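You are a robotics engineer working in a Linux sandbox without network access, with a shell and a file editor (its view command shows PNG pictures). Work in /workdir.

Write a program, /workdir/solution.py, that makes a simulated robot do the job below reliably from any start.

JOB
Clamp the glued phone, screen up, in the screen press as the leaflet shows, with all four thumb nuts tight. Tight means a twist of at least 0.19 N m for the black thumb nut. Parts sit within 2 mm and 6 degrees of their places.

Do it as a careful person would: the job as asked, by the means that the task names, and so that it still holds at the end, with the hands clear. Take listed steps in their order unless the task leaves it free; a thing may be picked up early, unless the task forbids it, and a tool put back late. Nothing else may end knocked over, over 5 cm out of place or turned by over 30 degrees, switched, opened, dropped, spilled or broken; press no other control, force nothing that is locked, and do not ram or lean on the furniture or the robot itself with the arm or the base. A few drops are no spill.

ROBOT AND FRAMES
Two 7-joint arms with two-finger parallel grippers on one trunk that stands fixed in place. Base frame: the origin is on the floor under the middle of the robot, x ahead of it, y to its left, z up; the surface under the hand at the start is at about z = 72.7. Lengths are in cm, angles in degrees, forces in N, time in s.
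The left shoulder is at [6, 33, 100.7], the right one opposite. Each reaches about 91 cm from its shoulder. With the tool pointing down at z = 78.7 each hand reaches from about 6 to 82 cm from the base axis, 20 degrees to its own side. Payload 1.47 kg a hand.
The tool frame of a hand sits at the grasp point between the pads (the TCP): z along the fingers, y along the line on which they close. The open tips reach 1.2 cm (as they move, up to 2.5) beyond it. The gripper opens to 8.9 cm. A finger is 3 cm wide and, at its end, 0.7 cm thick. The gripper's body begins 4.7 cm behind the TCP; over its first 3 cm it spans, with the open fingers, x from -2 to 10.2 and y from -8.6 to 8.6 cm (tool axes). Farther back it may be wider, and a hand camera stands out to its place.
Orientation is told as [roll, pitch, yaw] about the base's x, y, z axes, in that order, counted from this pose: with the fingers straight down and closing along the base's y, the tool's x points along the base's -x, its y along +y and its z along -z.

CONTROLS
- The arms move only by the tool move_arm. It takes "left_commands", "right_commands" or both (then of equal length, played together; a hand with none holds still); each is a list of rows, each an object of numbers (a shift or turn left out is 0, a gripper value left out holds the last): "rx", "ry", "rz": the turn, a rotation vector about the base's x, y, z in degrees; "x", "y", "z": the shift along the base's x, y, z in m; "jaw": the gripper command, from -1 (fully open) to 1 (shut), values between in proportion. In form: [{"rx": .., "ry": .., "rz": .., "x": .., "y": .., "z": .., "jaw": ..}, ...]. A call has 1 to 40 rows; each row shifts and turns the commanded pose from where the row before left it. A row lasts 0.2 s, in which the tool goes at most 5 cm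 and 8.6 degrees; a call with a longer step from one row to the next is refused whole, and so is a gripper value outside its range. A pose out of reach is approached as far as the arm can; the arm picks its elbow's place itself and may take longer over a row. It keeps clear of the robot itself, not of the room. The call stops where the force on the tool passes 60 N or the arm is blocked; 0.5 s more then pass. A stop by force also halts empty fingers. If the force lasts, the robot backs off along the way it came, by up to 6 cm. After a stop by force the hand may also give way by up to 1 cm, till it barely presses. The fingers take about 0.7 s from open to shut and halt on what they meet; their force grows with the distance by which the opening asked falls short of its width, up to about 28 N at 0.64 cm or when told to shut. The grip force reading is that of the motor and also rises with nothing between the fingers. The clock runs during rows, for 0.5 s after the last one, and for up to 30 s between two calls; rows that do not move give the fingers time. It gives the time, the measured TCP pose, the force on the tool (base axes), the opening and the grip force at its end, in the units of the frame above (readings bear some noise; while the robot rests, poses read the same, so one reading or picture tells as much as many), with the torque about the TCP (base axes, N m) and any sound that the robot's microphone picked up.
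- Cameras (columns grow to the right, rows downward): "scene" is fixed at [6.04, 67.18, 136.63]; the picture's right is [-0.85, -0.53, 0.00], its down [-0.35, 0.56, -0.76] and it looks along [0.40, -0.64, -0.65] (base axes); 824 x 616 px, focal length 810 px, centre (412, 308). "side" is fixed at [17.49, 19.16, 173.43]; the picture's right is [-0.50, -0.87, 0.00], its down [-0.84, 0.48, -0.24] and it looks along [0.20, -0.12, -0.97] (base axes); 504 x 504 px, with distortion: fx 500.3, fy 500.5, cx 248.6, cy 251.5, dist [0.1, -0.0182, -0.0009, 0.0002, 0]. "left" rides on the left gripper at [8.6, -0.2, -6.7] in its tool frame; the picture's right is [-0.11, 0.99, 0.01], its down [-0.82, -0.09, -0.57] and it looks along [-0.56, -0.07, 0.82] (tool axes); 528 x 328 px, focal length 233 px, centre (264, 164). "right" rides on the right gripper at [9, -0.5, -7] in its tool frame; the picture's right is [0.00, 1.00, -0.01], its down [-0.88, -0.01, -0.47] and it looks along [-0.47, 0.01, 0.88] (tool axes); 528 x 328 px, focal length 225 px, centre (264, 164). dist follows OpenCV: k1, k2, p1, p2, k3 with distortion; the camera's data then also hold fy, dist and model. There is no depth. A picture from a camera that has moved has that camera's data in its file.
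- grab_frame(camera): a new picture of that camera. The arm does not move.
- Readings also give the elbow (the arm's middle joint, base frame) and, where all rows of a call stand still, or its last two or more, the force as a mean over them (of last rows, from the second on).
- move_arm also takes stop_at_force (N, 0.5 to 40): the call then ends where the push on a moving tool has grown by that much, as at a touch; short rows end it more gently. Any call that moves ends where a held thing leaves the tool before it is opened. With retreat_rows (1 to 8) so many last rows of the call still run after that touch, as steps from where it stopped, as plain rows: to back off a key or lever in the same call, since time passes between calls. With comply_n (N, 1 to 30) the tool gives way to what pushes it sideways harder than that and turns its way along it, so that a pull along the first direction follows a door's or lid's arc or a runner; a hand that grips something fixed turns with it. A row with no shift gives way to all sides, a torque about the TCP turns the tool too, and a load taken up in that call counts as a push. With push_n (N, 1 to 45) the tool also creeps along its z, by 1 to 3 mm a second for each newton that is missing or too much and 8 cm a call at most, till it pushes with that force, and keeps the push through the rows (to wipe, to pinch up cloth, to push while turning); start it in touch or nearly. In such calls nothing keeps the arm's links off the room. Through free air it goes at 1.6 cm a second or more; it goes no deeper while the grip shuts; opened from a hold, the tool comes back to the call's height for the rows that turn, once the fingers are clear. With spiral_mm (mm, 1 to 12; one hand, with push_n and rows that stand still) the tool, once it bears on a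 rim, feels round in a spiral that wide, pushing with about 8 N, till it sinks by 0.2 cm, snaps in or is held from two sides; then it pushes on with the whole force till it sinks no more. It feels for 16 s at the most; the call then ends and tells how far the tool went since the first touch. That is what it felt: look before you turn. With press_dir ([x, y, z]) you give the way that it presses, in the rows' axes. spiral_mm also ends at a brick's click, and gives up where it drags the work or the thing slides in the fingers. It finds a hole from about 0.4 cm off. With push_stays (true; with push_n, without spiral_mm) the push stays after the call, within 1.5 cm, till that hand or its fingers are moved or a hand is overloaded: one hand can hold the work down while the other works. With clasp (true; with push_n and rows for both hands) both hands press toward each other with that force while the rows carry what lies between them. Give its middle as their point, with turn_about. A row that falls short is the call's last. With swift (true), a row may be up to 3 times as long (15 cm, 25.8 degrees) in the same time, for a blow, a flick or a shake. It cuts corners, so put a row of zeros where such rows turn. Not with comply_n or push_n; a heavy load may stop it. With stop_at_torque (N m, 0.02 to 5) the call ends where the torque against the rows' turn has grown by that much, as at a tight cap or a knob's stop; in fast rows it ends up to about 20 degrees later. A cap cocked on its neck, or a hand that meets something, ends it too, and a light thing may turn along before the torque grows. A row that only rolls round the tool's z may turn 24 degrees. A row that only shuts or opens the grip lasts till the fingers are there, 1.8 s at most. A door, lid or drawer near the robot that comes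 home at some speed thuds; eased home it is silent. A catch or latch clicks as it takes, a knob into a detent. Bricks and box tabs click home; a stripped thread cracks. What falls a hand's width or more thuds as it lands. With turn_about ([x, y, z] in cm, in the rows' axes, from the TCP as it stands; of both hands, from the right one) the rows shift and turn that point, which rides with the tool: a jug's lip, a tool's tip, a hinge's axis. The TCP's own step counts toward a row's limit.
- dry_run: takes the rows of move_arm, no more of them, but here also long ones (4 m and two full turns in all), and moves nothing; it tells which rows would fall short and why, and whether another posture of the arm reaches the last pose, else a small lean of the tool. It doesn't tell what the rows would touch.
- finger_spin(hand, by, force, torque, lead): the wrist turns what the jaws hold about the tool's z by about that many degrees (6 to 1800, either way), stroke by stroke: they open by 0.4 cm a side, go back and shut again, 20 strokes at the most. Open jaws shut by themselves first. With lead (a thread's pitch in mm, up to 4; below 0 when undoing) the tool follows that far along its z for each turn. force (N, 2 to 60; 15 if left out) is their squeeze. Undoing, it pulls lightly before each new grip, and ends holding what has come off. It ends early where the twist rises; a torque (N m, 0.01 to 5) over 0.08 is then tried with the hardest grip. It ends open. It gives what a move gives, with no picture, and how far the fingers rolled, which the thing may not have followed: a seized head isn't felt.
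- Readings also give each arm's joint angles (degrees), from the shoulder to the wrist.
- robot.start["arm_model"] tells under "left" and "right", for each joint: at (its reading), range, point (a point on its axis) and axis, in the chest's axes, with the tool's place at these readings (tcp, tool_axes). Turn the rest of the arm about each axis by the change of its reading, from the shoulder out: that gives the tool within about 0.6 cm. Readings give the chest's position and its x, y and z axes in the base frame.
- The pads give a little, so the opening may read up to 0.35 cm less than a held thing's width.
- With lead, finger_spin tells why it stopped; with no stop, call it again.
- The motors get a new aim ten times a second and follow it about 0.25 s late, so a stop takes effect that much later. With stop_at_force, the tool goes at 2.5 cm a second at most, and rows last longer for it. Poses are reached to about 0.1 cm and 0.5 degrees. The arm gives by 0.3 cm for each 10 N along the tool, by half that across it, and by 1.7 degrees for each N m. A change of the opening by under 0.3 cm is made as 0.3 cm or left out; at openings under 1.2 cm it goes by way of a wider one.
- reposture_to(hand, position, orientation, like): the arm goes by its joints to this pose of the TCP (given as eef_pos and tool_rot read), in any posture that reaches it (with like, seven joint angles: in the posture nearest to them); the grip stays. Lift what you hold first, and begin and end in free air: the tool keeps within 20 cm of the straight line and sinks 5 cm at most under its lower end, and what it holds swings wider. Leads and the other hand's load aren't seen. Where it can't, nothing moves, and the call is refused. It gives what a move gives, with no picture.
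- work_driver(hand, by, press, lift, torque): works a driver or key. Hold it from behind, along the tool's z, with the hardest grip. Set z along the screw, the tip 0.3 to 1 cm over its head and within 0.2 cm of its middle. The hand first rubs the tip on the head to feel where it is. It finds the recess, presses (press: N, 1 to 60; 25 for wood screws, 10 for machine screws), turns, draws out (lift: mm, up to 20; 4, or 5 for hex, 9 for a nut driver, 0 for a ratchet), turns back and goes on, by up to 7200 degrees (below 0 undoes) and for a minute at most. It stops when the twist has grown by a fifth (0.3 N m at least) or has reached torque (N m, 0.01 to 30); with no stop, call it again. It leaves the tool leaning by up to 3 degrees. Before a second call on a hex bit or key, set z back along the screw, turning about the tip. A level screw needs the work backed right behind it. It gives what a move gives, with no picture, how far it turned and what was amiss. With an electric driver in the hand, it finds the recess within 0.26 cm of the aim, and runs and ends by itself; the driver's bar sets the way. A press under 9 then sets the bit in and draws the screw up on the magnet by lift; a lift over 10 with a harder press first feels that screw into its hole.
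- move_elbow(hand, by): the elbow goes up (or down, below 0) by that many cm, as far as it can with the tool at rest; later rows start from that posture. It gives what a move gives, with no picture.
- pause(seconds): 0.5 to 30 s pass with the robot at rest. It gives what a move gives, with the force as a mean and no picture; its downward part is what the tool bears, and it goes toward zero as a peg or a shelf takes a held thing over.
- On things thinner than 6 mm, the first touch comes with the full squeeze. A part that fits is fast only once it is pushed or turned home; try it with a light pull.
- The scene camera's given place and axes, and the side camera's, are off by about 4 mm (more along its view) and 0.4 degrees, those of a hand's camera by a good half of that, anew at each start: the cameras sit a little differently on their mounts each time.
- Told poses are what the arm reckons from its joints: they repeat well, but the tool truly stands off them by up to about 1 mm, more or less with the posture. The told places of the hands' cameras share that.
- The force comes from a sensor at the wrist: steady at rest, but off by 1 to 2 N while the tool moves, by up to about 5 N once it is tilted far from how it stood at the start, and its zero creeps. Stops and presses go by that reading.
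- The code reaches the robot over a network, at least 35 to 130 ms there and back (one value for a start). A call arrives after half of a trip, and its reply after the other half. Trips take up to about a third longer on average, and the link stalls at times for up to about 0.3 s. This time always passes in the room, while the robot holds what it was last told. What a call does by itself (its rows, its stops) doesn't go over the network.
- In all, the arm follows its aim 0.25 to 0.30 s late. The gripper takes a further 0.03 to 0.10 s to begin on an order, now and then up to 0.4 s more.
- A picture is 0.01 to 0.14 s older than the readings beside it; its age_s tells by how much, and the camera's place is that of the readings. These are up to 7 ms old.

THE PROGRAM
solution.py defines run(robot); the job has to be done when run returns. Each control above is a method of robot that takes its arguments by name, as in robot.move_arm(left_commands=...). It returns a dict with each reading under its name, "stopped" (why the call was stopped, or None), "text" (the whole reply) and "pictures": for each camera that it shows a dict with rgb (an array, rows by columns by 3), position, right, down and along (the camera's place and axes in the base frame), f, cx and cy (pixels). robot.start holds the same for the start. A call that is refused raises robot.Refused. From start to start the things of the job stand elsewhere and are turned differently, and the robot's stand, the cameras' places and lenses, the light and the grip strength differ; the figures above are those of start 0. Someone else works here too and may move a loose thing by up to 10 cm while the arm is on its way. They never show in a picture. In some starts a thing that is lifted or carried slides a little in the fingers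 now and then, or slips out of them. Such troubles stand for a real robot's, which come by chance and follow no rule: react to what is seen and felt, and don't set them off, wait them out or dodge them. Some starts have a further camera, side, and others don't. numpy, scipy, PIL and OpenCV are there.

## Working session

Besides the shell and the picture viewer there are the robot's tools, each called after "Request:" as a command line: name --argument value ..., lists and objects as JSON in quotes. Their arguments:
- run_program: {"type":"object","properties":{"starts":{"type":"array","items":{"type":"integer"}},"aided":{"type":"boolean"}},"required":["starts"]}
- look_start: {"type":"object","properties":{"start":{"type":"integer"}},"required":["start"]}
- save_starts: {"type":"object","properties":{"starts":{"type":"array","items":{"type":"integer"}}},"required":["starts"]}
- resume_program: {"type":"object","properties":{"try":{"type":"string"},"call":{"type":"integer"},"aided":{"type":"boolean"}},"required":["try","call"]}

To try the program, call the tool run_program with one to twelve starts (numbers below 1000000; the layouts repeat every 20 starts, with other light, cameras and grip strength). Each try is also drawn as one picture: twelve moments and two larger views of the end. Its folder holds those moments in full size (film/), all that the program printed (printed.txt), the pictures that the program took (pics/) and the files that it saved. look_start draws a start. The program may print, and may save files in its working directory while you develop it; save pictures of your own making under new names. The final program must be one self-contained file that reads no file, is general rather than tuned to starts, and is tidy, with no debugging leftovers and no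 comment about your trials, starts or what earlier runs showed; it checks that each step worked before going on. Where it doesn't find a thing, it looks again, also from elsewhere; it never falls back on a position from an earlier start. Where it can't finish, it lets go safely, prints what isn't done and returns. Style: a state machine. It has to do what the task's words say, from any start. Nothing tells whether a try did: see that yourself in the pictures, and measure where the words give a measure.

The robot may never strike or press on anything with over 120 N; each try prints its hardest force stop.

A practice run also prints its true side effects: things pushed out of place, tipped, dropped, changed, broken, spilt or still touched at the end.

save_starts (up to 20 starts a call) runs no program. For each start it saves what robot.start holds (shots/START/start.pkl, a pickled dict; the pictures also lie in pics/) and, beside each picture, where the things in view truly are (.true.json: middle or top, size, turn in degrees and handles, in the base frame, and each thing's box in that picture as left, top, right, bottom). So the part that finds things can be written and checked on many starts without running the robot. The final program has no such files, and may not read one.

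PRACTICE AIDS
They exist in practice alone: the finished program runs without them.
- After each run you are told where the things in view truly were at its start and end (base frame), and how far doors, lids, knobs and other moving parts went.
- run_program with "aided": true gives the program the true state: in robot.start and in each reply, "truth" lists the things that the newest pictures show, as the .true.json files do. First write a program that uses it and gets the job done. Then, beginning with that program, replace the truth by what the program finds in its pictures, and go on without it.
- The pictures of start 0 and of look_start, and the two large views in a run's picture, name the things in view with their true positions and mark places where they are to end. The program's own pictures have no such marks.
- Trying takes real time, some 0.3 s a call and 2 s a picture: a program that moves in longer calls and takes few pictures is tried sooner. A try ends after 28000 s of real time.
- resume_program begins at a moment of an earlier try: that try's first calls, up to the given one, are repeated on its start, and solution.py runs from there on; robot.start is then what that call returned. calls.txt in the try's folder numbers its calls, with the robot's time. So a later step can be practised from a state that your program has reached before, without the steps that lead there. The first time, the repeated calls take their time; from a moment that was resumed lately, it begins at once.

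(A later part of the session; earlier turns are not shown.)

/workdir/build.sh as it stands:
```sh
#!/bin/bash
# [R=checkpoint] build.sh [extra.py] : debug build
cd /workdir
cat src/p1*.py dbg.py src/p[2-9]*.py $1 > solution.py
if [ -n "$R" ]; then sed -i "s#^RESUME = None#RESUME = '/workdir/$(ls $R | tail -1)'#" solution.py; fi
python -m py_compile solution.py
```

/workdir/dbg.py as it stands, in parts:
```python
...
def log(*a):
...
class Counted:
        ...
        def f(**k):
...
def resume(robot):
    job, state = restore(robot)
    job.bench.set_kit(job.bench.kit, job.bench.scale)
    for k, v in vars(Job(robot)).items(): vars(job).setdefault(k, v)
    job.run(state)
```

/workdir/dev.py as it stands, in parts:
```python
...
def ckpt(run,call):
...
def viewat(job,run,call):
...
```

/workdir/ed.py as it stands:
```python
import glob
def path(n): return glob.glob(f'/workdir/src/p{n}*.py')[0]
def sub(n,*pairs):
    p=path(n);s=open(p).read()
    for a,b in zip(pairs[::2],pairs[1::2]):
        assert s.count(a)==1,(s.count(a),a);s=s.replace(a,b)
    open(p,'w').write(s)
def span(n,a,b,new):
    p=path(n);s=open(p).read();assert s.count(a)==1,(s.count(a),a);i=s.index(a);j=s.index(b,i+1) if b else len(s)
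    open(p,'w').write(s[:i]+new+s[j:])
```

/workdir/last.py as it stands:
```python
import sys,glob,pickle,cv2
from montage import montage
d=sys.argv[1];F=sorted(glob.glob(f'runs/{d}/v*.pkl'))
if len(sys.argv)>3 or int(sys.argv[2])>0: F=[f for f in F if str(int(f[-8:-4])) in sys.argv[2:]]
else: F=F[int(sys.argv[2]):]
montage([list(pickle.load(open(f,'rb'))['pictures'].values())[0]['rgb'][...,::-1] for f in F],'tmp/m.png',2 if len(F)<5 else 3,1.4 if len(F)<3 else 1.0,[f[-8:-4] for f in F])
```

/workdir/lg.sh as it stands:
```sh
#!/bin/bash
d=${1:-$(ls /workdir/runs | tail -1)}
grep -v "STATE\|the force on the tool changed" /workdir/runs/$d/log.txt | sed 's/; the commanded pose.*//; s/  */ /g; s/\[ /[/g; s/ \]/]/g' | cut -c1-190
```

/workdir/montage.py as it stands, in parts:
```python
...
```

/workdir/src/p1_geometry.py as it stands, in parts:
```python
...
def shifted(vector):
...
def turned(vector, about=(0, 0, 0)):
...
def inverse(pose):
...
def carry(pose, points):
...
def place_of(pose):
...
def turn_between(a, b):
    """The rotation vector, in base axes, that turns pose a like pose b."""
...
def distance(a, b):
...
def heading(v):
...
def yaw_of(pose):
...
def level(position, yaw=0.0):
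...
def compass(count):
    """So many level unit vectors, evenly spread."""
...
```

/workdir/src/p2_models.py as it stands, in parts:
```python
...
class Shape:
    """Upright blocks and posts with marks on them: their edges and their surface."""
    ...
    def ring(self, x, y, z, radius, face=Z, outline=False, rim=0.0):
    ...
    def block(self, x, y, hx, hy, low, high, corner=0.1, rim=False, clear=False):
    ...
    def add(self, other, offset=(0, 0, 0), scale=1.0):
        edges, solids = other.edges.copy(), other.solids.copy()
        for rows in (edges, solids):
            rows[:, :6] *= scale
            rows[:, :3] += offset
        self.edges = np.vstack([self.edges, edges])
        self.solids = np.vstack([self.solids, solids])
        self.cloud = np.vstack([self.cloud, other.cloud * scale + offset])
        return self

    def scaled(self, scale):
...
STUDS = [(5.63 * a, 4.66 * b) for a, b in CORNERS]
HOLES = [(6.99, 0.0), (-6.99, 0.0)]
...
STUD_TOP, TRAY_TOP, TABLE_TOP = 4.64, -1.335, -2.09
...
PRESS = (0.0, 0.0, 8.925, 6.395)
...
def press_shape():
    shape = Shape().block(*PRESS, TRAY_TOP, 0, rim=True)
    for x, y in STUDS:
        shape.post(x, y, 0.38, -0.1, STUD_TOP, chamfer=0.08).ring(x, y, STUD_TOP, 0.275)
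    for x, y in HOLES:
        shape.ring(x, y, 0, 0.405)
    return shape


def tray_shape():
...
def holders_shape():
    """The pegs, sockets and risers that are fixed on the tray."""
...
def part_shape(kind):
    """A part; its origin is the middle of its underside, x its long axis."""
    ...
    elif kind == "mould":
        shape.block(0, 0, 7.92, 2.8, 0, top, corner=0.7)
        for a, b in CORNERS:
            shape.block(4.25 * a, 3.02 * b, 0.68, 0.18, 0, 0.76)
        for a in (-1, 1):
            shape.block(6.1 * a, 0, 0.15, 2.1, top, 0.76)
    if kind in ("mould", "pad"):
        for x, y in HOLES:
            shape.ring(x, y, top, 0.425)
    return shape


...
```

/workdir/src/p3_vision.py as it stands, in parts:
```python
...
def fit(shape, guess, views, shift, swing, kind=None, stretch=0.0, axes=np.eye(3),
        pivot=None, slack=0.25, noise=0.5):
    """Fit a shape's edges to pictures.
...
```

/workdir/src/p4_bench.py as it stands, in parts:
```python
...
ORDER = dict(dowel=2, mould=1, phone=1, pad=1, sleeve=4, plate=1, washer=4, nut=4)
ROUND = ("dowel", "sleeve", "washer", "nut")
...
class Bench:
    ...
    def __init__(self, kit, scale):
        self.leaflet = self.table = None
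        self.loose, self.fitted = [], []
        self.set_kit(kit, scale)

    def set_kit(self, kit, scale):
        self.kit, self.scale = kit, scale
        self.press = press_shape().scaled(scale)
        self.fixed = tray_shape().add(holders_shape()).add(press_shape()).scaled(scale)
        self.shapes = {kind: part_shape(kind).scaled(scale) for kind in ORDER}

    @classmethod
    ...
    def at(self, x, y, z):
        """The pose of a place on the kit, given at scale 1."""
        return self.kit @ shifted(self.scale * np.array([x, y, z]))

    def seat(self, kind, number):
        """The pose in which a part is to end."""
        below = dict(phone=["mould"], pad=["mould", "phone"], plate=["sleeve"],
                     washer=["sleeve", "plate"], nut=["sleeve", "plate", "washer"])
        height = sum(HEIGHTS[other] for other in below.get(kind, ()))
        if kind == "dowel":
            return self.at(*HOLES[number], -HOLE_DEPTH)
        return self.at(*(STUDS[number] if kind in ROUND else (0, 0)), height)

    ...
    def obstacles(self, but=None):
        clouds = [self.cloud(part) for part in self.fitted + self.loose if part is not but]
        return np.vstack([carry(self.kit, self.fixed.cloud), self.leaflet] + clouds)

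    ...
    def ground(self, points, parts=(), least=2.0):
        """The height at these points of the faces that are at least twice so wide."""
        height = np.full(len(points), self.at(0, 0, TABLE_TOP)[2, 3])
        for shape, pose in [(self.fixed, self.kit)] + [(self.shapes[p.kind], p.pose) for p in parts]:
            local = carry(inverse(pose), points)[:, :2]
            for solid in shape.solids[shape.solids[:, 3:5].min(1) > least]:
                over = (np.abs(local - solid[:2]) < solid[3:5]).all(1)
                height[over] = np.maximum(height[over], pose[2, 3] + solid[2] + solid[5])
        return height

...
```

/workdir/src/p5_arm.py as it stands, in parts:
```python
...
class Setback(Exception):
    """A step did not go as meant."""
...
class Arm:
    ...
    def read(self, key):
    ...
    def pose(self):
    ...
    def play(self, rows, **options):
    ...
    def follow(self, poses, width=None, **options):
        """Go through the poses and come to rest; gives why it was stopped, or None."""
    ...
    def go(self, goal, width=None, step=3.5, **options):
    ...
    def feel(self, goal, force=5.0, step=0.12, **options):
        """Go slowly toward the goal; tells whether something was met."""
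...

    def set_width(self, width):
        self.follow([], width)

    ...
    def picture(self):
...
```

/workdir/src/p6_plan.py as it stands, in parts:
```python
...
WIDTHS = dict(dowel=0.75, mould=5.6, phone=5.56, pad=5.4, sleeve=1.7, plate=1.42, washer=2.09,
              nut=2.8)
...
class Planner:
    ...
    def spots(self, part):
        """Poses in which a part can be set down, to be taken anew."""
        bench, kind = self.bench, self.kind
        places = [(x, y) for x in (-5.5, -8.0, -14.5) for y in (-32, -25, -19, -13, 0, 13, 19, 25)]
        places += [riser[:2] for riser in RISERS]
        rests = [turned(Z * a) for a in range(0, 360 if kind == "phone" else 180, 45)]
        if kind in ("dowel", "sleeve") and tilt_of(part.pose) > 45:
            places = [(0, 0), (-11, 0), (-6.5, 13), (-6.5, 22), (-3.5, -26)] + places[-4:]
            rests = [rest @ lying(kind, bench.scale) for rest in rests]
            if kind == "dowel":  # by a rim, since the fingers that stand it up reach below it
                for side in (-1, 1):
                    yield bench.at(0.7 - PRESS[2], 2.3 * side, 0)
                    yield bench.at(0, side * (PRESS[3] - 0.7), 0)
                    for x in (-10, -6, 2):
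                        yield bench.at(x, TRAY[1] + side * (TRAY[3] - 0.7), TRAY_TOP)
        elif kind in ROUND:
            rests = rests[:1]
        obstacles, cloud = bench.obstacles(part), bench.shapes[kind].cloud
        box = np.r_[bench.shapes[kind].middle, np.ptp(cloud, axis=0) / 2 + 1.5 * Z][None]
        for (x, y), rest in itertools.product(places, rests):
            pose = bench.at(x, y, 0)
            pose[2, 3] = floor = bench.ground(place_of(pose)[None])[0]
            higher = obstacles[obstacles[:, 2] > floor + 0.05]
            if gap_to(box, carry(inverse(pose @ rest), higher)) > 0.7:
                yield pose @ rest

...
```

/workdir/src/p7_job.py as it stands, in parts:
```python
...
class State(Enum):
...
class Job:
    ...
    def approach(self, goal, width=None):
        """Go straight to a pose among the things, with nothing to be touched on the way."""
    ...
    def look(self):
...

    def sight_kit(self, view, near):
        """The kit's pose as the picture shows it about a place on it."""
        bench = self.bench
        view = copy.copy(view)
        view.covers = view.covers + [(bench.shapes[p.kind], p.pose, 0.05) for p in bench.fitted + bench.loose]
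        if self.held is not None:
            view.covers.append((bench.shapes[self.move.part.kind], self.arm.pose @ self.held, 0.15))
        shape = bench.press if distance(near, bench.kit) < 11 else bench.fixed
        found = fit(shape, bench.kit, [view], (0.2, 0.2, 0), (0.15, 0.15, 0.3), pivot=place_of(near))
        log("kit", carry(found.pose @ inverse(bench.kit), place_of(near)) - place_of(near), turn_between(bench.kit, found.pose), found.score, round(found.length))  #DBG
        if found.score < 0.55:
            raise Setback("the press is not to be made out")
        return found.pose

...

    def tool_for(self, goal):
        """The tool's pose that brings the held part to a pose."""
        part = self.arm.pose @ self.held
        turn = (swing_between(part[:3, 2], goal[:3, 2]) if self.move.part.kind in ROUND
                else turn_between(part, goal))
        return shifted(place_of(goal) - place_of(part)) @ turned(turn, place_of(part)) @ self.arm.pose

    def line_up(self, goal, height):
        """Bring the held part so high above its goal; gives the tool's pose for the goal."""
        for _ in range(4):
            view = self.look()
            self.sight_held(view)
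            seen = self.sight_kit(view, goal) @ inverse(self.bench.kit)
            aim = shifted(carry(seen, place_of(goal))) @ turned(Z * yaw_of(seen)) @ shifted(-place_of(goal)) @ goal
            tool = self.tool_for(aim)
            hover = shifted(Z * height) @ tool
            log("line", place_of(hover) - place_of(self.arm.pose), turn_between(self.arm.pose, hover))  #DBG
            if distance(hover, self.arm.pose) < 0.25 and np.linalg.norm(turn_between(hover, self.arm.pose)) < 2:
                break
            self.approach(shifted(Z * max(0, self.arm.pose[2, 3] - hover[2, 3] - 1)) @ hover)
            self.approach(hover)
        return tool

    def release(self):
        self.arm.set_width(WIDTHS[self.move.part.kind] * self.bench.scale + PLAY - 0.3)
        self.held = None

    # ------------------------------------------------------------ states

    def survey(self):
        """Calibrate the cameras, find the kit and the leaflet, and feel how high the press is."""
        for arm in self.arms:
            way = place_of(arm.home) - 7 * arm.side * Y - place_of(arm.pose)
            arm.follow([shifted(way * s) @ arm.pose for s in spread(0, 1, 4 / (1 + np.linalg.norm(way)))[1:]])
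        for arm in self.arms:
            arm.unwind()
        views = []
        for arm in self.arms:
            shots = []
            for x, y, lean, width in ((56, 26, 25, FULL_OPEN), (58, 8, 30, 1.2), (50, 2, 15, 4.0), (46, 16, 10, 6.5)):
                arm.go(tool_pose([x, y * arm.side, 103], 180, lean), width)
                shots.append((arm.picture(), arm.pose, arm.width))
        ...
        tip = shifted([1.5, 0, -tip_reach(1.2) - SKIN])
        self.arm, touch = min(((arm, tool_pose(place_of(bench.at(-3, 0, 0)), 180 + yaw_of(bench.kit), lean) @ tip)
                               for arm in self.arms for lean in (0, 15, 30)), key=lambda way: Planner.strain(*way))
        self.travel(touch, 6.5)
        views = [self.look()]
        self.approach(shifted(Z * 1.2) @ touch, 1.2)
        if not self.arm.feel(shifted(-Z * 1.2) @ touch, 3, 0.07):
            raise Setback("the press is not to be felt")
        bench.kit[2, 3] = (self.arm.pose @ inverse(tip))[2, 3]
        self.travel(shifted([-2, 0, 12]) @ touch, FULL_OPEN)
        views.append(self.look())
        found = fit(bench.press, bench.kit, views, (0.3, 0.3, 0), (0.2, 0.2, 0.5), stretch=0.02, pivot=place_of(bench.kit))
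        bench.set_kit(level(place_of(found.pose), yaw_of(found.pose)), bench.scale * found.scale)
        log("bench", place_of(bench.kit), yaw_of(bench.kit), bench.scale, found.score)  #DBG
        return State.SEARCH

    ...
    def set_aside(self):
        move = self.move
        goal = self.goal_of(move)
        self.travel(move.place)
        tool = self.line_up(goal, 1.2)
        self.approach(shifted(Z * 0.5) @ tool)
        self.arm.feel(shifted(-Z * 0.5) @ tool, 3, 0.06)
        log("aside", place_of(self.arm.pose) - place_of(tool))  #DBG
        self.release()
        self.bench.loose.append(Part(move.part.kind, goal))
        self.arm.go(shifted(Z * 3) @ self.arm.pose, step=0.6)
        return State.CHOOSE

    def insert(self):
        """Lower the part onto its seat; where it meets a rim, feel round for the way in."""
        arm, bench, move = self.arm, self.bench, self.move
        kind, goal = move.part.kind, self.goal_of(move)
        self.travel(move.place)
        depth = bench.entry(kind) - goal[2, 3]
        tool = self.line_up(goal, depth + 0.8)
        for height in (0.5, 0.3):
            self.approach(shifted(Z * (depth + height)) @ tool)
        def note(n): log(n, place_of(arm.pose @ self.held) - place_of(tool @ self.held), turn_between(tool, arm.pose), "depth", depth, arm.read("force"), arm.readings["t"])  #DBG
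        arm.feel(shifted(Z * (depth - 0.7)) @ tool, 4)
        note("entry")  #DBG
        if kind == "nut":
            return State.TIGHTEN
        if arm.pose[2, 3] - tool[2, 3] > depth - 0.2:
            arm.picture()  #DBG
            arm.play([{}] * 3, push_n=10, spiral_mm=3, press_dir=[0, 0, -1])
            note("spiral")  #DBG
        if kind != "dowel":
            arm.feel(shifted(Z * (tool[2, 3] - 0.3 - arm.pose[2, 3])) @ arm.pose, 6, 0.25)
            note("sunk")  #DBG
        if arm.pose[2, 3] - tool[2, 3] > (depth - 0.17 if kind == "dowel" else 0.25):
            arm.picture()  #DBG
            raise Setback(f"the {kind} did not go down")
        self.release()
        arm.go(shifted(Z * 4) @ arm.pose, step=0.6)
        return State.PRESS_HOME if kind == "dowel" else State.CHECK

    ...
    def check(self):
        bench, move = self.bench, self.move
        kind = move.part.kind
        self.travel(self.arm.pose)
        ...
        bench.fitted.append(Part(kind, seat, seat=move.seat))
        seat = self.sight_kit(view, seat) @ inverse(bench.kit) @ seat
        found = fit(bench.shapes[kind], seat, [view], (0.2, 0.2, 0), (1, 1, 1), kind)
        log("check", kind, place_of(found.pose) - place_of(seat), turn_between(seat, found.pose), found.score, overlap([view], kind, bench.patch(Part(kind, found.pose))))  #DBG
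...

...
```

View /workdir/tmp/m.png

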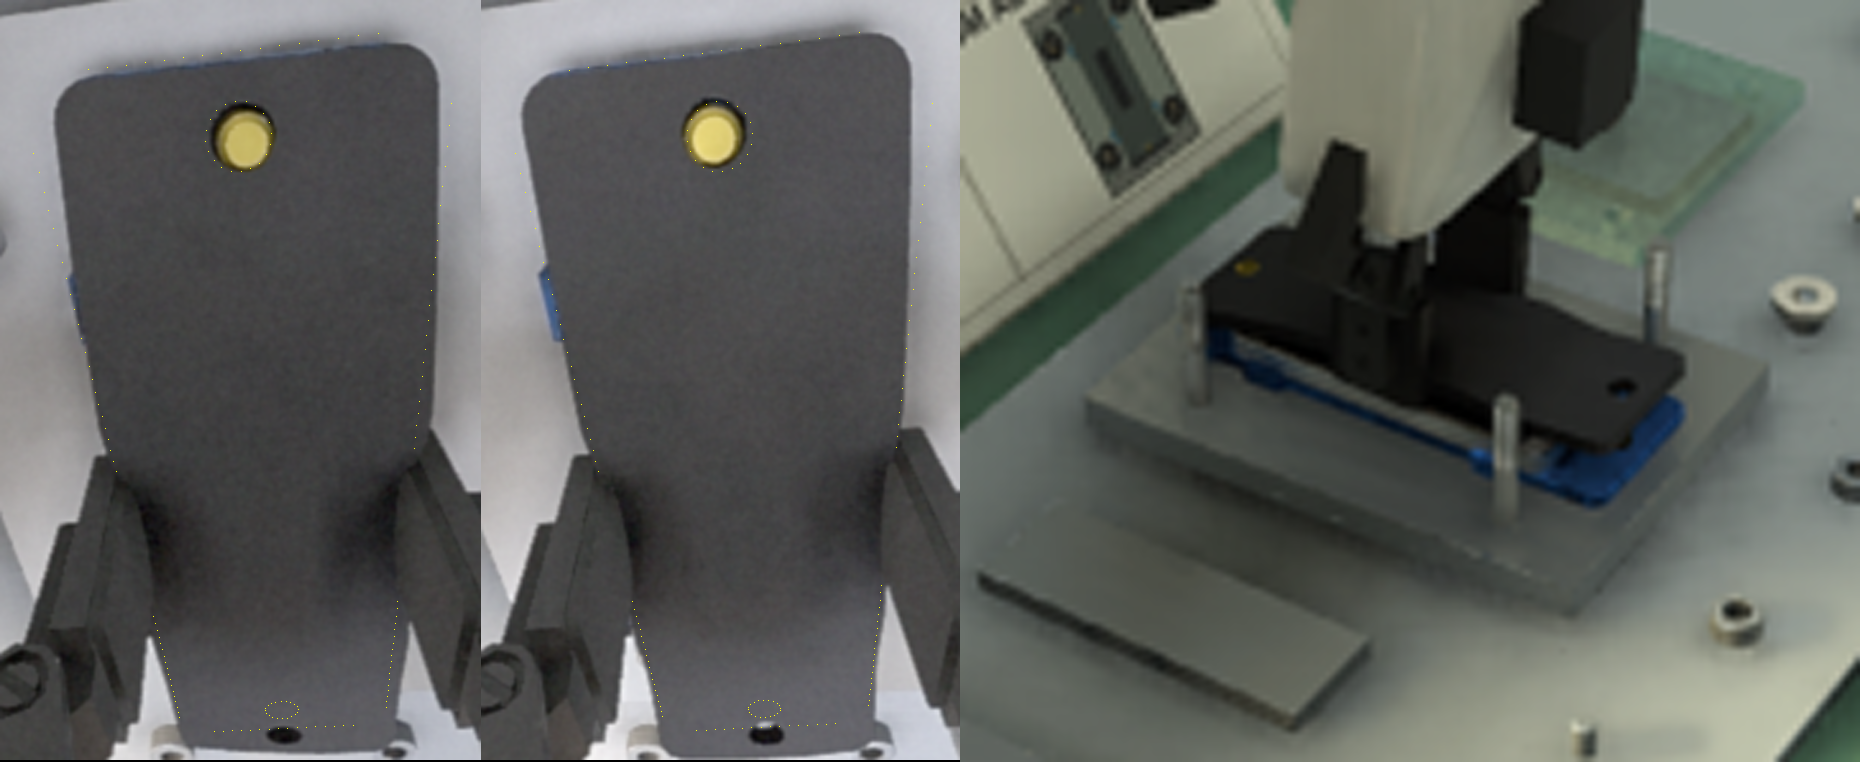

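```bash
cd /workdir && python - <<'EOF'
from ed import *
sub(2,"rows[:, :6] *= scale","rows[:, :6] *= np.resize(scale, 6)",'''            shape.ring(x, y, top, 0.425)''','''            shape.ring(x, y, top, 0.45 if kind == "pad" else 0.425)''',
"Shape().block(*PRESS, TRAY_TOP, 0, rim=True)","Shape().block(*PRESS, TRAY_TOP + 0.1, 0, rim=True)")
sub(4,'''        self.set_kit(kit, scale)

    def set_kit(self, kit, scale):
        self.kit, self.scale = kit, scale
        self.press = press_shape().scaled(scale)
        self.fixed = tray_shape().add(holders_shape()).add(press_shape()).scaled(scale)
        self.shapes = {kind: part_shape(kind).scaled(scale) for kind in ORDER}
''','''        self.kit = self.base = kit  # the poses of the tray and of the press that stands on it
        self.set_scale(scale)

    def set_scale(self, scale):
        self.scale = scale
        self.press = press_shape().scaled(scale)
        self.tray = tray_shape().add(holders_shape()).scaled(scale)
        self.shapes = {kind: part_shape(kind).scaled(scale) for kind in ORDER}

    def move_press(self, pose):
        self.base = level([*pose[:2, 3], self.base[2, 3]], yaw_of(pose))
        for part in self.fitted:
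            part.pose = self.seat(part.kind, part.seat)
''',
'''        """The pose of a place on the kit, given at scale 1."""
        return self.kit @ shifted(self.scale * np.array([x, y, z]))
''','''        """The pose of a place on the tray, given at scale 1."""
        return self.kit @ shifted(self.scale * np.array([x, y, z]))

    def on_press(self, x, y, z):
        return self.base @ shifted(self.scale * np.array([x, y, z]))
''',"return self.at(*HOLES","return self.on_press(*HOLES","return self.at(*(STUDS","return self.on_press(*(STUDS",
"np.vstack([carry(self.kit, self.fixed.cloud), self.leaflet] + clouds)","np.vstack([carry(self.kit, self.tray.cloud), carry(self.base, self.press.cloud),\n                          self.leaflet] + clouds)",
"        for shape, pose in [(self.fixed, self.kit)] + [(self.shapes[p.kind], p.pose) for p in parts]:","        things = [(self.tray, self.kit), (self.press, self.base)]\n        for shape, pose in things + [(self.shapes[p.kind], p.pose) for p in parts]:")
sub(6,"yield bench.at(0.7 - PRESS[2]","yield bench.on_press(0.7 - PRESS[2]","yield bench.at(0, side","yield bench.on_press(0, side")
sub(5,'''    def set_width(self''','''    def shift(self, way, step=0.6):
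        return self.go(shifted(way) @ self.pose, step=step)

    def sink(self, way, force=4.0, step=0.12):
        return self.feel(shifted(-Z * way) @ self.pose, force, step)

    def set_width(self''')
span(7,"    def sight_kit(","    def tool_for",'''    def sight_press(self, view, near):
        """Find the press anew, the most exactly about a place on it."""
        bench = self.bench
        view = copy.copy(view)
        view.covers = view.covers + [(bench.shapes[p.kind], p.pose, 0.05) for p in bench.fitted + bench.loose]
        if self.held is not None:
            view.covers.append((bench.shapes[self.move.part.kind], self.arm.pose @ self.held, 0.15))
        for doubt in (1, 3):
            found = fit(bench.press, bench.base, [view], np.array([0.25, 0.25, 0]) * doubt,
                        (0.15, 0.15, 0.8 * doubt), pivot=place_of(near))
            log("press", carry(found.pose @ inverse(bench.base), place_of(near)) - place_of(near), turn_between(bench.base, found.pose), found.score, round(found.length))  #DBG
            if found.score > 0.7:
                spot = carry(inverse(bench.base), place_of(near))
                bench.move_press(level(carry(found.pose, spot), yaw_of(found.pose)) @ shifted(-spot))
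                return
        raise Setback("the press is not where it was seen")

    def sight_held(self, view):
        """See whether the part has slid in the fingers."""
        tool, kind = self.arm.pose, self.move.part.kind
        shape, guess = self.bench.shapes[kind], tool @ self.held
        options = dict(kind=kind, stretch=0.005, axes=tool[:3, :3], pivot=carry(tool, Z * 2))
        if kind in ("mould", "pad"):
            shape = shape.scaled([1, self.arm.width / (WIDTHS[kind] * self.bench.scale), 1])
        if kind == "pad":  # its ends droop: judge by the one under the camera
            shape.edges = shape.edges[carry(self.held, shape.edges[:, :3])[:, 0] > 5.5]
            guess = tool @ turned(-Y * 12, [2.5, 0, 2.3]) @ self.held
            doubts = (0.05, (0.3, 3, 0.5)), ((0.5, 0.05, 0.05), (0.3, 3, 0.5))
        else:
            doubts = (0.04, 0.4), ((0.5, 0.04, 0.4), (0.5, 6, 0.7))
        still, slid = (fit(shape, guess, [view], *doubt, **options) for doubt in doubts)
        log("held", *[x for f in (still, slid) for x in ((place_of(f.pose) - place_of(guess)) @ tool[:3, :3], turn_between(guess, f.pose) @ tool[:3, :3], f.score)])  #DBG
        if slid.score > max(still.score + 0.08, 0.6):
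            log("SLID")  #DBG
            if kind == "pad":
                way = carry(slid.pose @ inverse(guess), options["pivot"]) - options["pivot"]
                slid.pose = shifted(way) @ tool @ self.held
            self.held = inverse(tool) @ slid.pose

''')
span(7,"    def line_up(","    def release",'''    def line_up(self, goal, height):
        """Bring the held part so high above its goal; gives the tool's pose for the goal."""
        bench, arm = self.bench, self.arm
        on_press = inverse(bench.base) @ goal
        for _ in range(4):
            view = self.look()
            self.sight_held(view)
            if distance(goal, bench.base) < 10:
                self.sight_press(view, goal)
                goal = bench.base @ on_press
            tool = self.tool_for(goal)
            above = shifted(Z * height) @ tool
            if distance(above, arm.pose) < 0.4 and np.linalg.norm(turn_between(above, arm.pose)) < 2:
                break
            self.approach(shifted(Z * max(0, arm.pose[2, 3] - above[2, 3] - 1)) @ above)
            self.approach(above)
        return tool

    def hover(self, tool):
        """Each move ends a little off: repeat till the part is exactly over its goal."""
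        arm = self.arm
        leeway = [0.45, 0.45, 5 if self.move.part.kind in ROUND else 0.13]
        for _ in range(8):
            if (np.abs(turn_between(arm.pose, tool)) < leeway).all():
                break
            self.approach(shifted(Z * 0.3) @ tool @ turned(Z * 1.5))
            self.approach(tool)
        aim = place_of(tool @ self.held)
        for height in (0, 0.25) * 4:
            self.approach(shifted(aim + Z * height - place_of(arm.pose @ self.held)) @ arm.pose)
            if np.linalg.norm((aim - place_of(arm.pose @ self.held))[:2]) < 0.025:
                break

''')
sub(7,"        bench.kit[2, 3] = (self.arm.pose @ inverse(tip))[2, 3]\n","        bench.kit = bench.base = level([*bench.kit[:2, 3], (self.arm.pose @ inverse(tip))[2, 3]], yaw_of(bench.kit))\n",
"        bench.set_kit(level(place_of(found.pose), yaw_of(found.pose)), bench.scale * found.scale)\n","        bench.kit = bench.base = level(place_of(found.pose), yaw_of(found.pose))\n        bench.set_scale(bench.scale * found.scale)\n")
span(7,"        tool = self.line_up(goal, depth + 0.8)","        self.release()\n        arm.go(shifted(Z * 4)",'''        droop = 1.0 if kind == "pad" else 0.0
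        tool = self.line_up(goal, depth + droop + 0.8)

        def height():
            return arm.pose[2, 3] - tool[2, 3]

        def note(n): log(n, place_of(arm.pose @ self.held) - place_of(tool @ self.held), turn_between(tool, arm.pose), "depth", depth, arm.read("force"), arm.readings["t"])  #DBG
        rings = dict(mould=[0.08], plate=[0.08], phone=[0.07, 0.14]).get(kind, [])
        for nudge in np.vstack([0 * X] + [compass(6) * radius for radius in rings]):
            self.hover(shifted(nudge + Z * (depth + droop + 0.3)) @ tool)
            arm.sink(height() - depth + 0.6)
            note("entry")  #DBG
            if height() < depth - 0.2:
                break
            arm.picture()  #DBG
            if kind == "nut": return State.TIGHTEN  #DBG
            arm.shift(Z * 0.3)
        else:
            self.hover(shifted(Z * (depth + 0.3)) @ tool)
            arm.sink(0.8)
            arm.play([{}] * 3, push_n=10, spiral_mm=3, press_dir=[0, 0, -1])
            note("spiral")  #DBG
        if kind == "nut":
            return State.TIGHTEN
        if kind != "dowel":
            arm.sink(height() + 0.3, 6, 0.25)
            note("sunk")  #DBG
        arm.picture()  #DBG
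        if height() > (depth - 0.17 if kind == "dowel" else 0.25):
            raise Setback(f"the {kind} did not go down")
''')
sub(7,'''        seat = self.sight_kit(view, seat) @ inverse(bench.kit) @ seat
''','''        self.sight_press(view, seat)
        seat = bench.seat(kind, move.seat)
''')
s=open('dbg.py').read().replace("job.bench.set_kit(job.bench.kit, job.bench.scale)","job.bench.set_scale(job.bench.scale); vars(job.bench).setdefault('base', job.bench.kit)");open('dbg.py','w').write(s)
EOF
R='runs/018_start0/c0107*' ./build.sh
```

```text
(no output)
```

Request:
resume_program --try "018_start0" --call 107

```text
start 0: the program ran to its end; ended at 481 s after 168 calls; force stops 0; side effects: sp sleeve1 is still touched; picture: runs/020_start0/film.png
truly, at the start (base frame, cm): brass dowel middle [40.8, 18.8, 74.8], turned 30.0 degrees; brass dowel middle [33.8, -16.8, 74.8], turned -158.0 degrees; blue mould middle [52.1, 14.2, 74.7], turned -86.0 degrees; glued phone middle [51.9, 22.0, 74.7], turned 90.0 degrees; foam pad middle [51.0, 30.6, 74.6], turned -90.0 degrees; clear pressure plate middle [54.8, -14.7, 75.7], turned 90.0 degrees; red stop sleeve middle [31.2, 4.5, 73.7], turned 5.0 degrees; white washer middle [42.0, -9.9, 74.5], turned 89.0 degrees; red stop sleeve middle [35.5, 20.7, 74.4], turned -158.0 degrees; white washer middle [41.9, -15.8, 74.5], turned 88.0 degrees; red stop sleeve middle [34.5, 37.0, 73.7], turned -9.0 degrees; white washer middle [41.8, -21.8, 74.5], turned -89.0 degrees; red stop sleeve middle [33.8, 28.3, 74.4], turned -11.0 degrees; white washer middle [41.8, -27.9, 74.5], turned -99.0 degrees; black thumb nut middle [33.8, -11.4, 74.2], turned -125.0 degrees; black thumb nut middle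 [46.8, -27.5, 74.2], turned 166.0 degrees
truly, at the end (base frame, cm): brass dowel middle [56.8, 0.4, 75.3], turned -134.0 degrees; blue mould middle [49.8, 0.5, 75.2], turned -90.0 degrees; glued phone middle [49.8, 0.5, 75.7], turned -90.0 degrees; foam pad middle [49.9, 0.5, 76.5], turned -91.0 degrees; clear pressure plate middle [54.9, -14.7, 75.7], turned 90.0 degrees; red stop sleeve middle [44.3, 5.2, 75.8], turned 34.0 degrees; white washer middle [42.0, -9.9, 74.5], turned 89.0 degrees; red stop sleeve middle [44.1, -4.2, 78.0], turned 97.0 degrees; white washer middle [41.9, -15.8, 74.5], turned 88.0 degrees; red stop sleeve middle [34.5, 37.0, 73.7], turned -9.0 degrees; white washer middle [41.8, -21.8, 74.5], turned -89.0 degrees; red stop sleeve middle [33.8, 28.3, 74.4], turned -11.0 degrees; white washer middle [41.8, -27.9, 74.5], turned -99.0 degrees; black thumb nut middle [33.8, -11.4, 74.2], turned -125.0 degrees; black thumb nut middle [46.8, -27.5, 74.2], turned 166.0 degrees; black thumb nut middle [31.1, -1.0, 73.4], turned -27.0 degrees
insert: the sleeve did not go down
```

```bash
cd /workdir && ./lg.sh | grep -v "seen\|down" | cut -c1-150 | head -90
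```

```text
[109] MOVE mould left 0.384 relays 0 [52.21 14.27 74.51] yaw/lean [184.32 -0.01 179.7 0.] seat 0 [49.9 0.51 76.98]
[116] grip -0.376 17.0 [0.4 -1.6 2.3]
[119] held [-0.02 -0.01 0.01] [-0.15 -0.71 0.17] 0.82 [-0.04 -0.01 0.04] [-0.21 -0.73 0.16] 0.821
[119] press [0.01 0.01 0.] [-0.06 0.07 -0.02] 0.944 350
[122] held [0. -0.02 0.03] [-0.25 -0.53 0.23] 0.801 [-0.02 -0.02 0.05] [-0.34 -0.54 0.21] 0.795
[122] press [-0. 0.01 0.] [-0.03 0.2 0.01] 0.925 707
[124] entry [0.03 -0.01 1.09] [-0.2 -0.2 0.01] depth 1.683 [-0.2 0. -0.3] 240.2
[125] sunk [0.01 0. -0.08] [-0. -0.2 0.01] depth 1.683 [0. -0.4 0.4] 242.5
[131] press [0.02 -0. 0.] [-0.06 -0.01 0.04] 0.935 912
[131] check mould [-0.02 0.01 0.] [-0.18 0.39 -0.03] 0.938 0.856
[132] MOVE phone left 1.233 relays 0 [51.95 22. 74.63] yaw/lean [179.67 0.12 359.73 0.] seat 0 [49.93 0.53 77.5]
[139] grip 0.064 26.9 [-0.5 0. 0.6]
[142] held [-0. -0. -0.02] [0.24 -0.21 -0.04] 0.966 [0.02 -0. -0.04] [0.27 -0.22 -0.03] 0.967
[142] press [-0.24 0.01 0.] [0.07 -0.08 0.08] 0.955 448
[145] held [0. -0.02 -0.02] [0.21 -0.18 -0.02] 0.949 [0.03 -0.02 -0.06] [0.25 -0.18 -0.02] 0.949
[145] press [0.01 -0.02 0.] [0.14 -0.01 -0.02] 0.915 768
[170] entry [0.02 0.06 0.21] [0.2 -0.5 -0.08] depth 0.289 [-1.1 0.3 0.] 310.1
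[174] entry [0.05 -0.07 0.27] [-0. -0.2 -0.08] depth 0.289 [-0.6 0. -0.2] 314.3
[184] entry [0.06 0.06 0.31] [-0.1 -0.1 -0.08] depth 0.289 [0. 0. -1.1] 326.1
[188] entry [-0.04 0.03 0.04] [0.1 0.1 -0.08] depth 0.289 [0.1 -0.1 -0.1] 331.0
[189] sunk [-0.04 0.02 0.04] [0.1 0.1 -0.08] depth 0.289 [-0.3 0.2 0.4] 332.2
[195] press [-0.03 -0.01 0.] [0.07 -0.07 -0.06] 0.936 931
[195] check phone [0.05 0.03 0.] [0.17 -0.58 0.07] 0.949 0.921
[196] MOVE pad left 0.078 relays 0 [51.09 30.48 74.51] yaw/lean [179.74 -0.15 179.73 0.] seat 0 [49.68 0.51 78.24]
[203] grip -0.427 0.3 [0. 0.1 -0.1]
[206] held [-0.12 -0.07 -0.01] [0.03 0.62 -0.84] 0.635 [-0.2 -0.07 -0.] [0.03 0.27 -0.83] 0.638
[206] press [0.27 -0.03 0.] [-0.04 -0.02 -0.01] 0.942 445
[209] held [0.13 0.05 0.04] [-0.02 -5.13 0.12] 0.458 [0.31 -0.03 0.] [0.04 -0.41 -0.15] 0.534
[209] press [-0.03 0.05 0.] [-0.03 0.15 -0.07] 0.928 682
[218] entry [0.01 -0. 0.17] [0.1 -0. 0.05] depth 0.478 [-0.6 0.7 0.8] 381.7
[219] sunk [0.01 -0.02 0.17] [0.1 -0. 0.05] depth 0.478 [-0.2 0.6 0.9] 383.0
[225] press [-0.02 -0.01 0.] [-0.04 0.05 0.09] 0.951 862
[225] check pad [0.06 0. 0.] [-0.2 2.11 -0.16] 0.891 0.939
[227] MOVE sleeve right 3.051 relays 0 [31.21 4.44 73.49] yaw/lean [239.7 0. 269.74 0.] seat 3 [44.33 5.19 78.31]
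[234] grip 0.037 25.1 [-0.6 -0.1 0.2]
[237] held [0.02 -0.01 0.02] [0.13 -0.08 0.] 0.935 [0.02 -0.01 0.] [0.24 -0.79 0.01] 0.913
[237] press [-0.02 -0.05 0.] [-0.17 -0.15 0.26] 0.856 1030
[240] held [0.03 -0.01 0.01] [0.09 -0.03 0.] 0.902 [0.16 -0.03 -0.18] [0.01 -1.77 -0.02] 0.925
[240] press [0.01 -0. 0.] [-0.21 -0.19 -0.01] 0.861 1093
[245] entry [0.04 -0.01 4.] [0. 0.1 -0.] depth 4.62 [-0.5 -0.1 -0.1] 428.0
[246] sunk [0.03 0.01 0.02] [0. 0.1 -0.] depth 4.62 [-0.6 -0.1 0.7] 432.5
[252] press [-0.02 0.02 0.] [-0.17 -0.15 -0.03] 0.825 991
[252] check sleeve [0.08 -0.05 0.] [0.77 0.18 0.] 0.792 0.616
[254] MOVE sleeve left 3.365 relays 0 [35.53 20.7 74.23] yaw/lean [194.7 0. 89.96 0.] seat 1 [44.29 -4.13 78.31]
[261] grip 0.037 24.0 [0.1 0. 1.]
[264] held [-0.01 -0.02 -0.] [-0.06 -0.02 0.] 0.933 [-0.01 -0.02 -0.] [-0.05 -0.06 0.] 0.936
[264] press [-0.1 -0.06 0.] [-0.06 0.21 -0.21] 0.915 1028
[267] held [0.02 0.03 0.01] [-0.1 0.08 -0.] 0.924 [0.03 0.03 0.01] [-0.11 0.35 0.] 0.922
[267] press [-0.03 -0.02 0.] [-0.03 0.2 0.02] 0.89 1036
[273] entry [-0.03 0.04 4.03] [0.3 -0.1 -0.] depth 4.62 [-0.2 0.4 0.3] 478.2
[274] sunk [-0.03 -0.06 2.22] [0.1 0.3 0.] depth 4.62 [-0.1 0.3 0.1] 480.8
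```

```bash
cd /workdir && python last.py 020_start0 220 225 252 275
```

```text
(no output)
```

View /workdir/tmp/m.png

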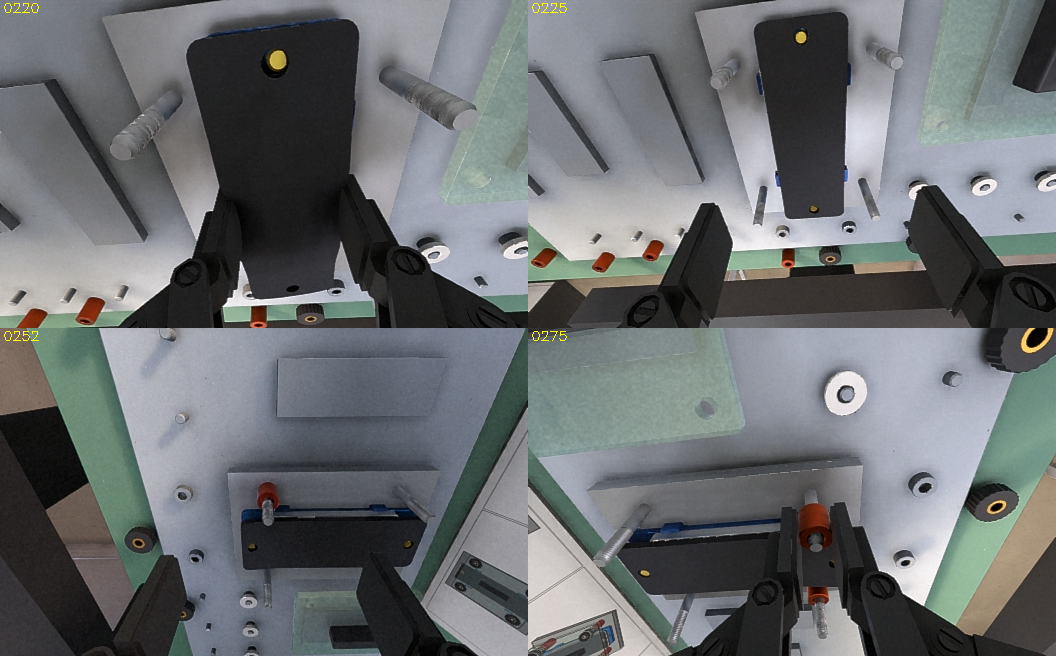

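```bash
cd /workdir && python - <<'EOF'
from ed import *
sub(5,'''    def sink(self, way, force=4.0, step=0.12):
        return self.feel(shifted(-Z * way) @ self.pose, force, step)
''','''    def bear_down(self, force, seconds, **options):
        """Creep straight down till the tool pushes with this force, and keep pushing."""
        return self.play([{}] * round(5 * seconds), push_n=force, press_dir=[0, 0, -1], **options)
''')
span(7,"    def sight_held(","    def tool_for",'''    def sight_held(self, view):
        """Measure how the part sits in the fingers, where it may have slid."""
        tool, kind = self.arm.pose, self.move.part.kind
        shape, guess = self.bench.shapes[kind], tool @ self.held
        if kind in ("mould", "pad"):
            shape = shape.scaled([1, self.arm.width / (WIDTHS[kind] * self.bench.scale), 1])
        if kind == "pad":
            return self.sight_pad(view, shape)
        still, slid = (fit(shape, guess, [view], shift, swing, kind, 0.005, tool[:3, :3], carry(tool, Z * 2))
                       for shift, swing in ((0.04, 0.4), ((0.5, 0.04, 0.4), (0.5, 6, 0.7))))
        log("held", *[x for f in (still, slid) for x in ((place_of(f.pose) - place_of(guess)) @ tool[:3, :3], turn_between(guess, f.pose) @ tool[:3, :3], f.score)])  #DBG
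        if slid.score > max(still.score + 0.08, 0.6):
            log("SLID")  #DBG
            self.held = inverse(tool) @ slid.pose
        elif kind not in ROUND and still.score > 0.6:
            self.held = inverse(tool) @ still.pose

    def sight_pad(self, view, shape):
        """The pad's ends droop, each by itself: measure where their holes are."""
        tool, misses = self.arm.pose, []
        for side in (1, -1):
            end, hinge = copy.copy(shape), np.array([2.5 * side, 0, 2.3])
            end.edges = shape.edges[side * carry(self.held, shape.edges[:, :3])[:, 0] > 5.5]
            guesses = [tool @ turned(-Y * droop * side, hinge) @ self.held for droop in (6, 12, 18)]
            found = max((fit(end, guess, [view], (0.2, 0.1, 0), (0, 2, 0.5), "pad", 0, tool[:3, :3], carry(tool, hinge))
                         for guess in guesses), key=lambda f: f.score)
            hole = np.sign(end.edges[0, 0]) * HOLES[0][0] * self.bench.scale * X
            misses.append(carry(inverse(tool) @ found.pose, hole) - carry(self.held, hole))
            log("pad end", side, misses[-1], turn_between(tool @ self.held, found.pose) @ tool[:3, :3], found.score)  #DBG
        near, far = misses
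        self.held = (shifted(Y * (near + far) / 2) @ turned(Z * heading([2 * HOLES[0][0], near[1] - far[1]]))
                     @ self.held)

''')
sub(7,'''        for _ in range(4):
            view = self.look()
            self.sight_held(view)
''','''        for count in range(4):
            view = self.look()
            if not count or self.move.part.kind != "pad":
                self.sight_held(view)
''')
span(7,"        rings = dict(mould","        arm.picture()  #DBG\n        if height() > (depth",'''        rings = dict(mould=[0.08], plate=[0.08], phone=[0.07, 0.14]).get(kind, [])
        for nudge in np.vstack([0 * X] + [compass(6) * radius for radius in rings]):
            self.hover(shifted(nudge + Z * (depth + droop + 0.3)) @ tool)
            if kind == "pad":
                flat = shifted(Z * (depth + 0.25 - height())) @ arm.pose
                arm.go(flat, step=0.1)
                note("flat"); arm.picture()  #DBG
                arm.follow([shifted(way * r) @ flat for r in (0.1, 0.2) for way in compass(12)] + [flat], stop_at_force=4)
                note("stirred"); arm.picture()  #DBG
            arm.bear_down(3, 2.4)
            note("entry")  #DBG
            if height() < depth - 0.2:
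                break
            arm.picture()  #DBG
            if kind == "nut": return State.TIGHTEN  #DBG
            arm.shift(Z * 0.5)
        else:
            self.hover(shifted(Z * (depth + 0.3)) @ tool)
            arm.bear_down(10, 0.6, spiral_mm=3)
            note("spiral")  #DBG
        if kind == "nut":
            return State.TIGHTEN
        if kind != "dowel" and height() > 0.1:
            arm.bear_down(5, 2 + height(), comply_n=2)
            note("sunk")  #DBG
''')
EOF
R='runs/018_start0/c0107*' ./build.sh
```

```text
(no output)
```

Request:
resume_program --try "018_start0" --call 107

```text
start 0: the program ran to its end; ended at 414 s after 113 calls; force stops 0; side effects: sp sleeve0 is still touched; picture: runs/021_start0/film.png
truly, at the start (base frame, cm): brass dowel middle [40.8, 18.8, 74.8], turned 30.0 degrees; brass dowel middle [33.8, -16.8, 74.8], turned -158.0 degrees; blue mould middle [52.1, 14.2, 74.7], turned -86.0 degrees; glued phone middle [51.9, 22.0, 74.7], turned 90.0 degrees; foam pad middle [51.0, 30.6, 74.6], turned -90.0 degrees; clear pressure plate middle [54.8, -14.7, 75.7], turned 90.0 degrees; red stop sleeve middle [31.2, 4.5, 73.7], turned 5.0 degrees; white washer middle [42.0, -9.9, 74.5], turned 89.0 degrees; red stop sleeve middle [35.5, 20.7, 74.4], turned -158.0 degrees; white washer middle [41.9, -15.8, 74.5], turned 88.0 degrees; red stop sleeve middle [34.5, 37.0, 73.7], turned -9.0 degrees; white washer middle [41.8, -21.8, 74.5], turned -89.0 degrees; red stop sleeve middle [33.8, 28.3, 74.4], turned -11.0 degrees; white washer middle [41.8, -27.9, 74.5], turned -99.0 degrees; black thumb nut middle [33.8, -11.4, 74.2], turned -125.0 degrees; black thumb nut middle [46.8, -27.5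, 74.2], turned 166.0 degrees
truly, at the end (base frame, cm): brass dowel middle [42.8, 0.6, 75.3], turned -16.0 degrees; brass dowel middle [56.8, 0.5, 75.3], turned -136.0 degrees; blue mould middle [49.7, 0.5, 75.2], turned -91.0 degrees; glued phone middle [49.8, 0.5, 75.7], turned -90.0 degrees; foam pad middle [49.8, 0.5, 76.5], turned -90.0 degrees; clear pressure plate middle [54.9, -14.7, 75.7], turned 90.0 degrees; red stop sleeve middle [44.3, 5.2, 78.1], turned 34.0 degrees; white washer middle [42.0, -9.9, 74.5], turned 89.0 degrees; red stop sleeve middle [35.5, 20.7, 74.4], turned -158.0 degrees; white washer middle [41.9, -15.8, 74.5], turned 88.0 degrees; red stop sleeve middle [34.5, 37.0, 73.7], turned -9.0 degrees; white washer middle [41.8, -21.8, 74.5], turned -89.0 degrees; red stop sleeve middle [33.8, 28.3, 74.4], turned -11.0 degrees; white washer middle [41.8, -27.9, 74.5], turned -99.0 degrees; black thumb nut middle [33.8, -11.4, 74.2], turned -125.0 degrees; black thumb nut middle [46.8, -27.5, 74.2], turned 166.0 degrees
insert: the sleeve did not go down
```

```bash
cd /workdir && ./lg.sh | grep -v "seen\|down\|held\|press \|grip" | cut -c1-120 | head -90
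```

```text
[109] MOVE mould left 0.384 relays 0 [52.21 14.27 74.51] yaw/lean [184.32 -0.01 179.7 0.] seat 0 [49.9 0.51 76.98]
[125] entry [-0.06 -0.02 1.38] [-0.27 -0.23 -0.12] depth 1.683 [-0.3 0.1 -0.7] 242.4
[126] sunk [-0.07 0.02 -0.09] [0.04 0.37 -0.21] depth 1.683 [-2.4 1.2 3.8] 246.5
[132] check mould [-0.09 -0. 0.] [-0.42 0.45 -0.23] 0.924 0.856
[133] MOVE phone left 1.233 relays 0 [51.95 22. 74.63] yaw/lean [179.67 0.12 359.73 0.] seat 0 [49.92 0.52 77.5]
[155] entry [-0.11 0.02 0.05] [0. 0.05 0.22] depth 0.289 [-1.9 0.9 2.6] 294.5
[161] check phone [-0.02 0.01 0.] [0.17 -0.64 0.21] 0.951 0.92
[162] MOVE pad left 0.078 relays 0 [51.09 30.48 74.51] yaw/lean [179.74 -0.15 179.73 0.] seat 0 [49.71 0.53 78.24]
[172] pad end 1 [-0.06 -0.02 -0.02] [-0. 0.24 -0.09] 0.652
[172] pad end -1 [0.28 0.03 1.56] [0. 20.37 -0.03] 0.75
[183] flat [0. -0.02 0.71] [0.3 -0. 0.1] depth 0.478 [0. -0.1 0.1] 345.4
[185] stirred [0.09 -0.03 0.71] [0.3 -0. 0.1] depth 0.478 [-0.2 0. 0.] 351.5
[187] entry [0.1 -0.01 0.11] [0.2 -0. 0.1] depth 0.478 [-1. 0.8 2.8] 354.7
[188] sunk [0.11 -0.02 0.1] [0.1 -0.1 0.1] depth 0.478 [-1.5 0.6 5.1] 357.5
[194] check pad [0.05 0.02 0.] [-0.16 2.05 0.04] 0.863 0.935
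[196] MOVE sleeve right 3.051 relays 0 [31.21 4.44 73.49] yaw/lean [239.7 0. 269.7 0.] seat 3 [44.33 5.19 78.31]
[218] entry [0.01 0.05 3.72] [0.2 -0. 0.] depth 4.62 [-0.4 -0.1 -0.2] 407.6
[219] sunk [0.04 0.07 2.31] [0.3 -0.1 -0.] depth 4.62 [-0.3 -0.2 3.7] 414.1
```

```bash
cd /workdir && cat > t15.py <<'EOF'
from dev import *
run='021_start0';ims=[]
for c in (172,184,186,189,194):
    job=ckpt(run,c);v=viewat(job,run,c)
    im=(255*(v.image[:310,170:400,::-1]/255)**.6).astype(np.uint8);ims.append(cv2.resize(im,None,fx=1.7,fy=1.7,interpolation=cv2.INTER_CUBIC))
c=220;job=ckpt(run,c);v=viewat(job,run,c);im=cv2.resize((255*(v.image[130:328,:,::-1]/255)**.6).astype(np.uint8),(1955,733),interpolation=cv2.INTER_CUBIC)[100:600]
cv2.imwrite('tmp/m.png',np.vstack([np.hstack(ims),im]))
EOF
python t15.py
```

```text
(no output)
```

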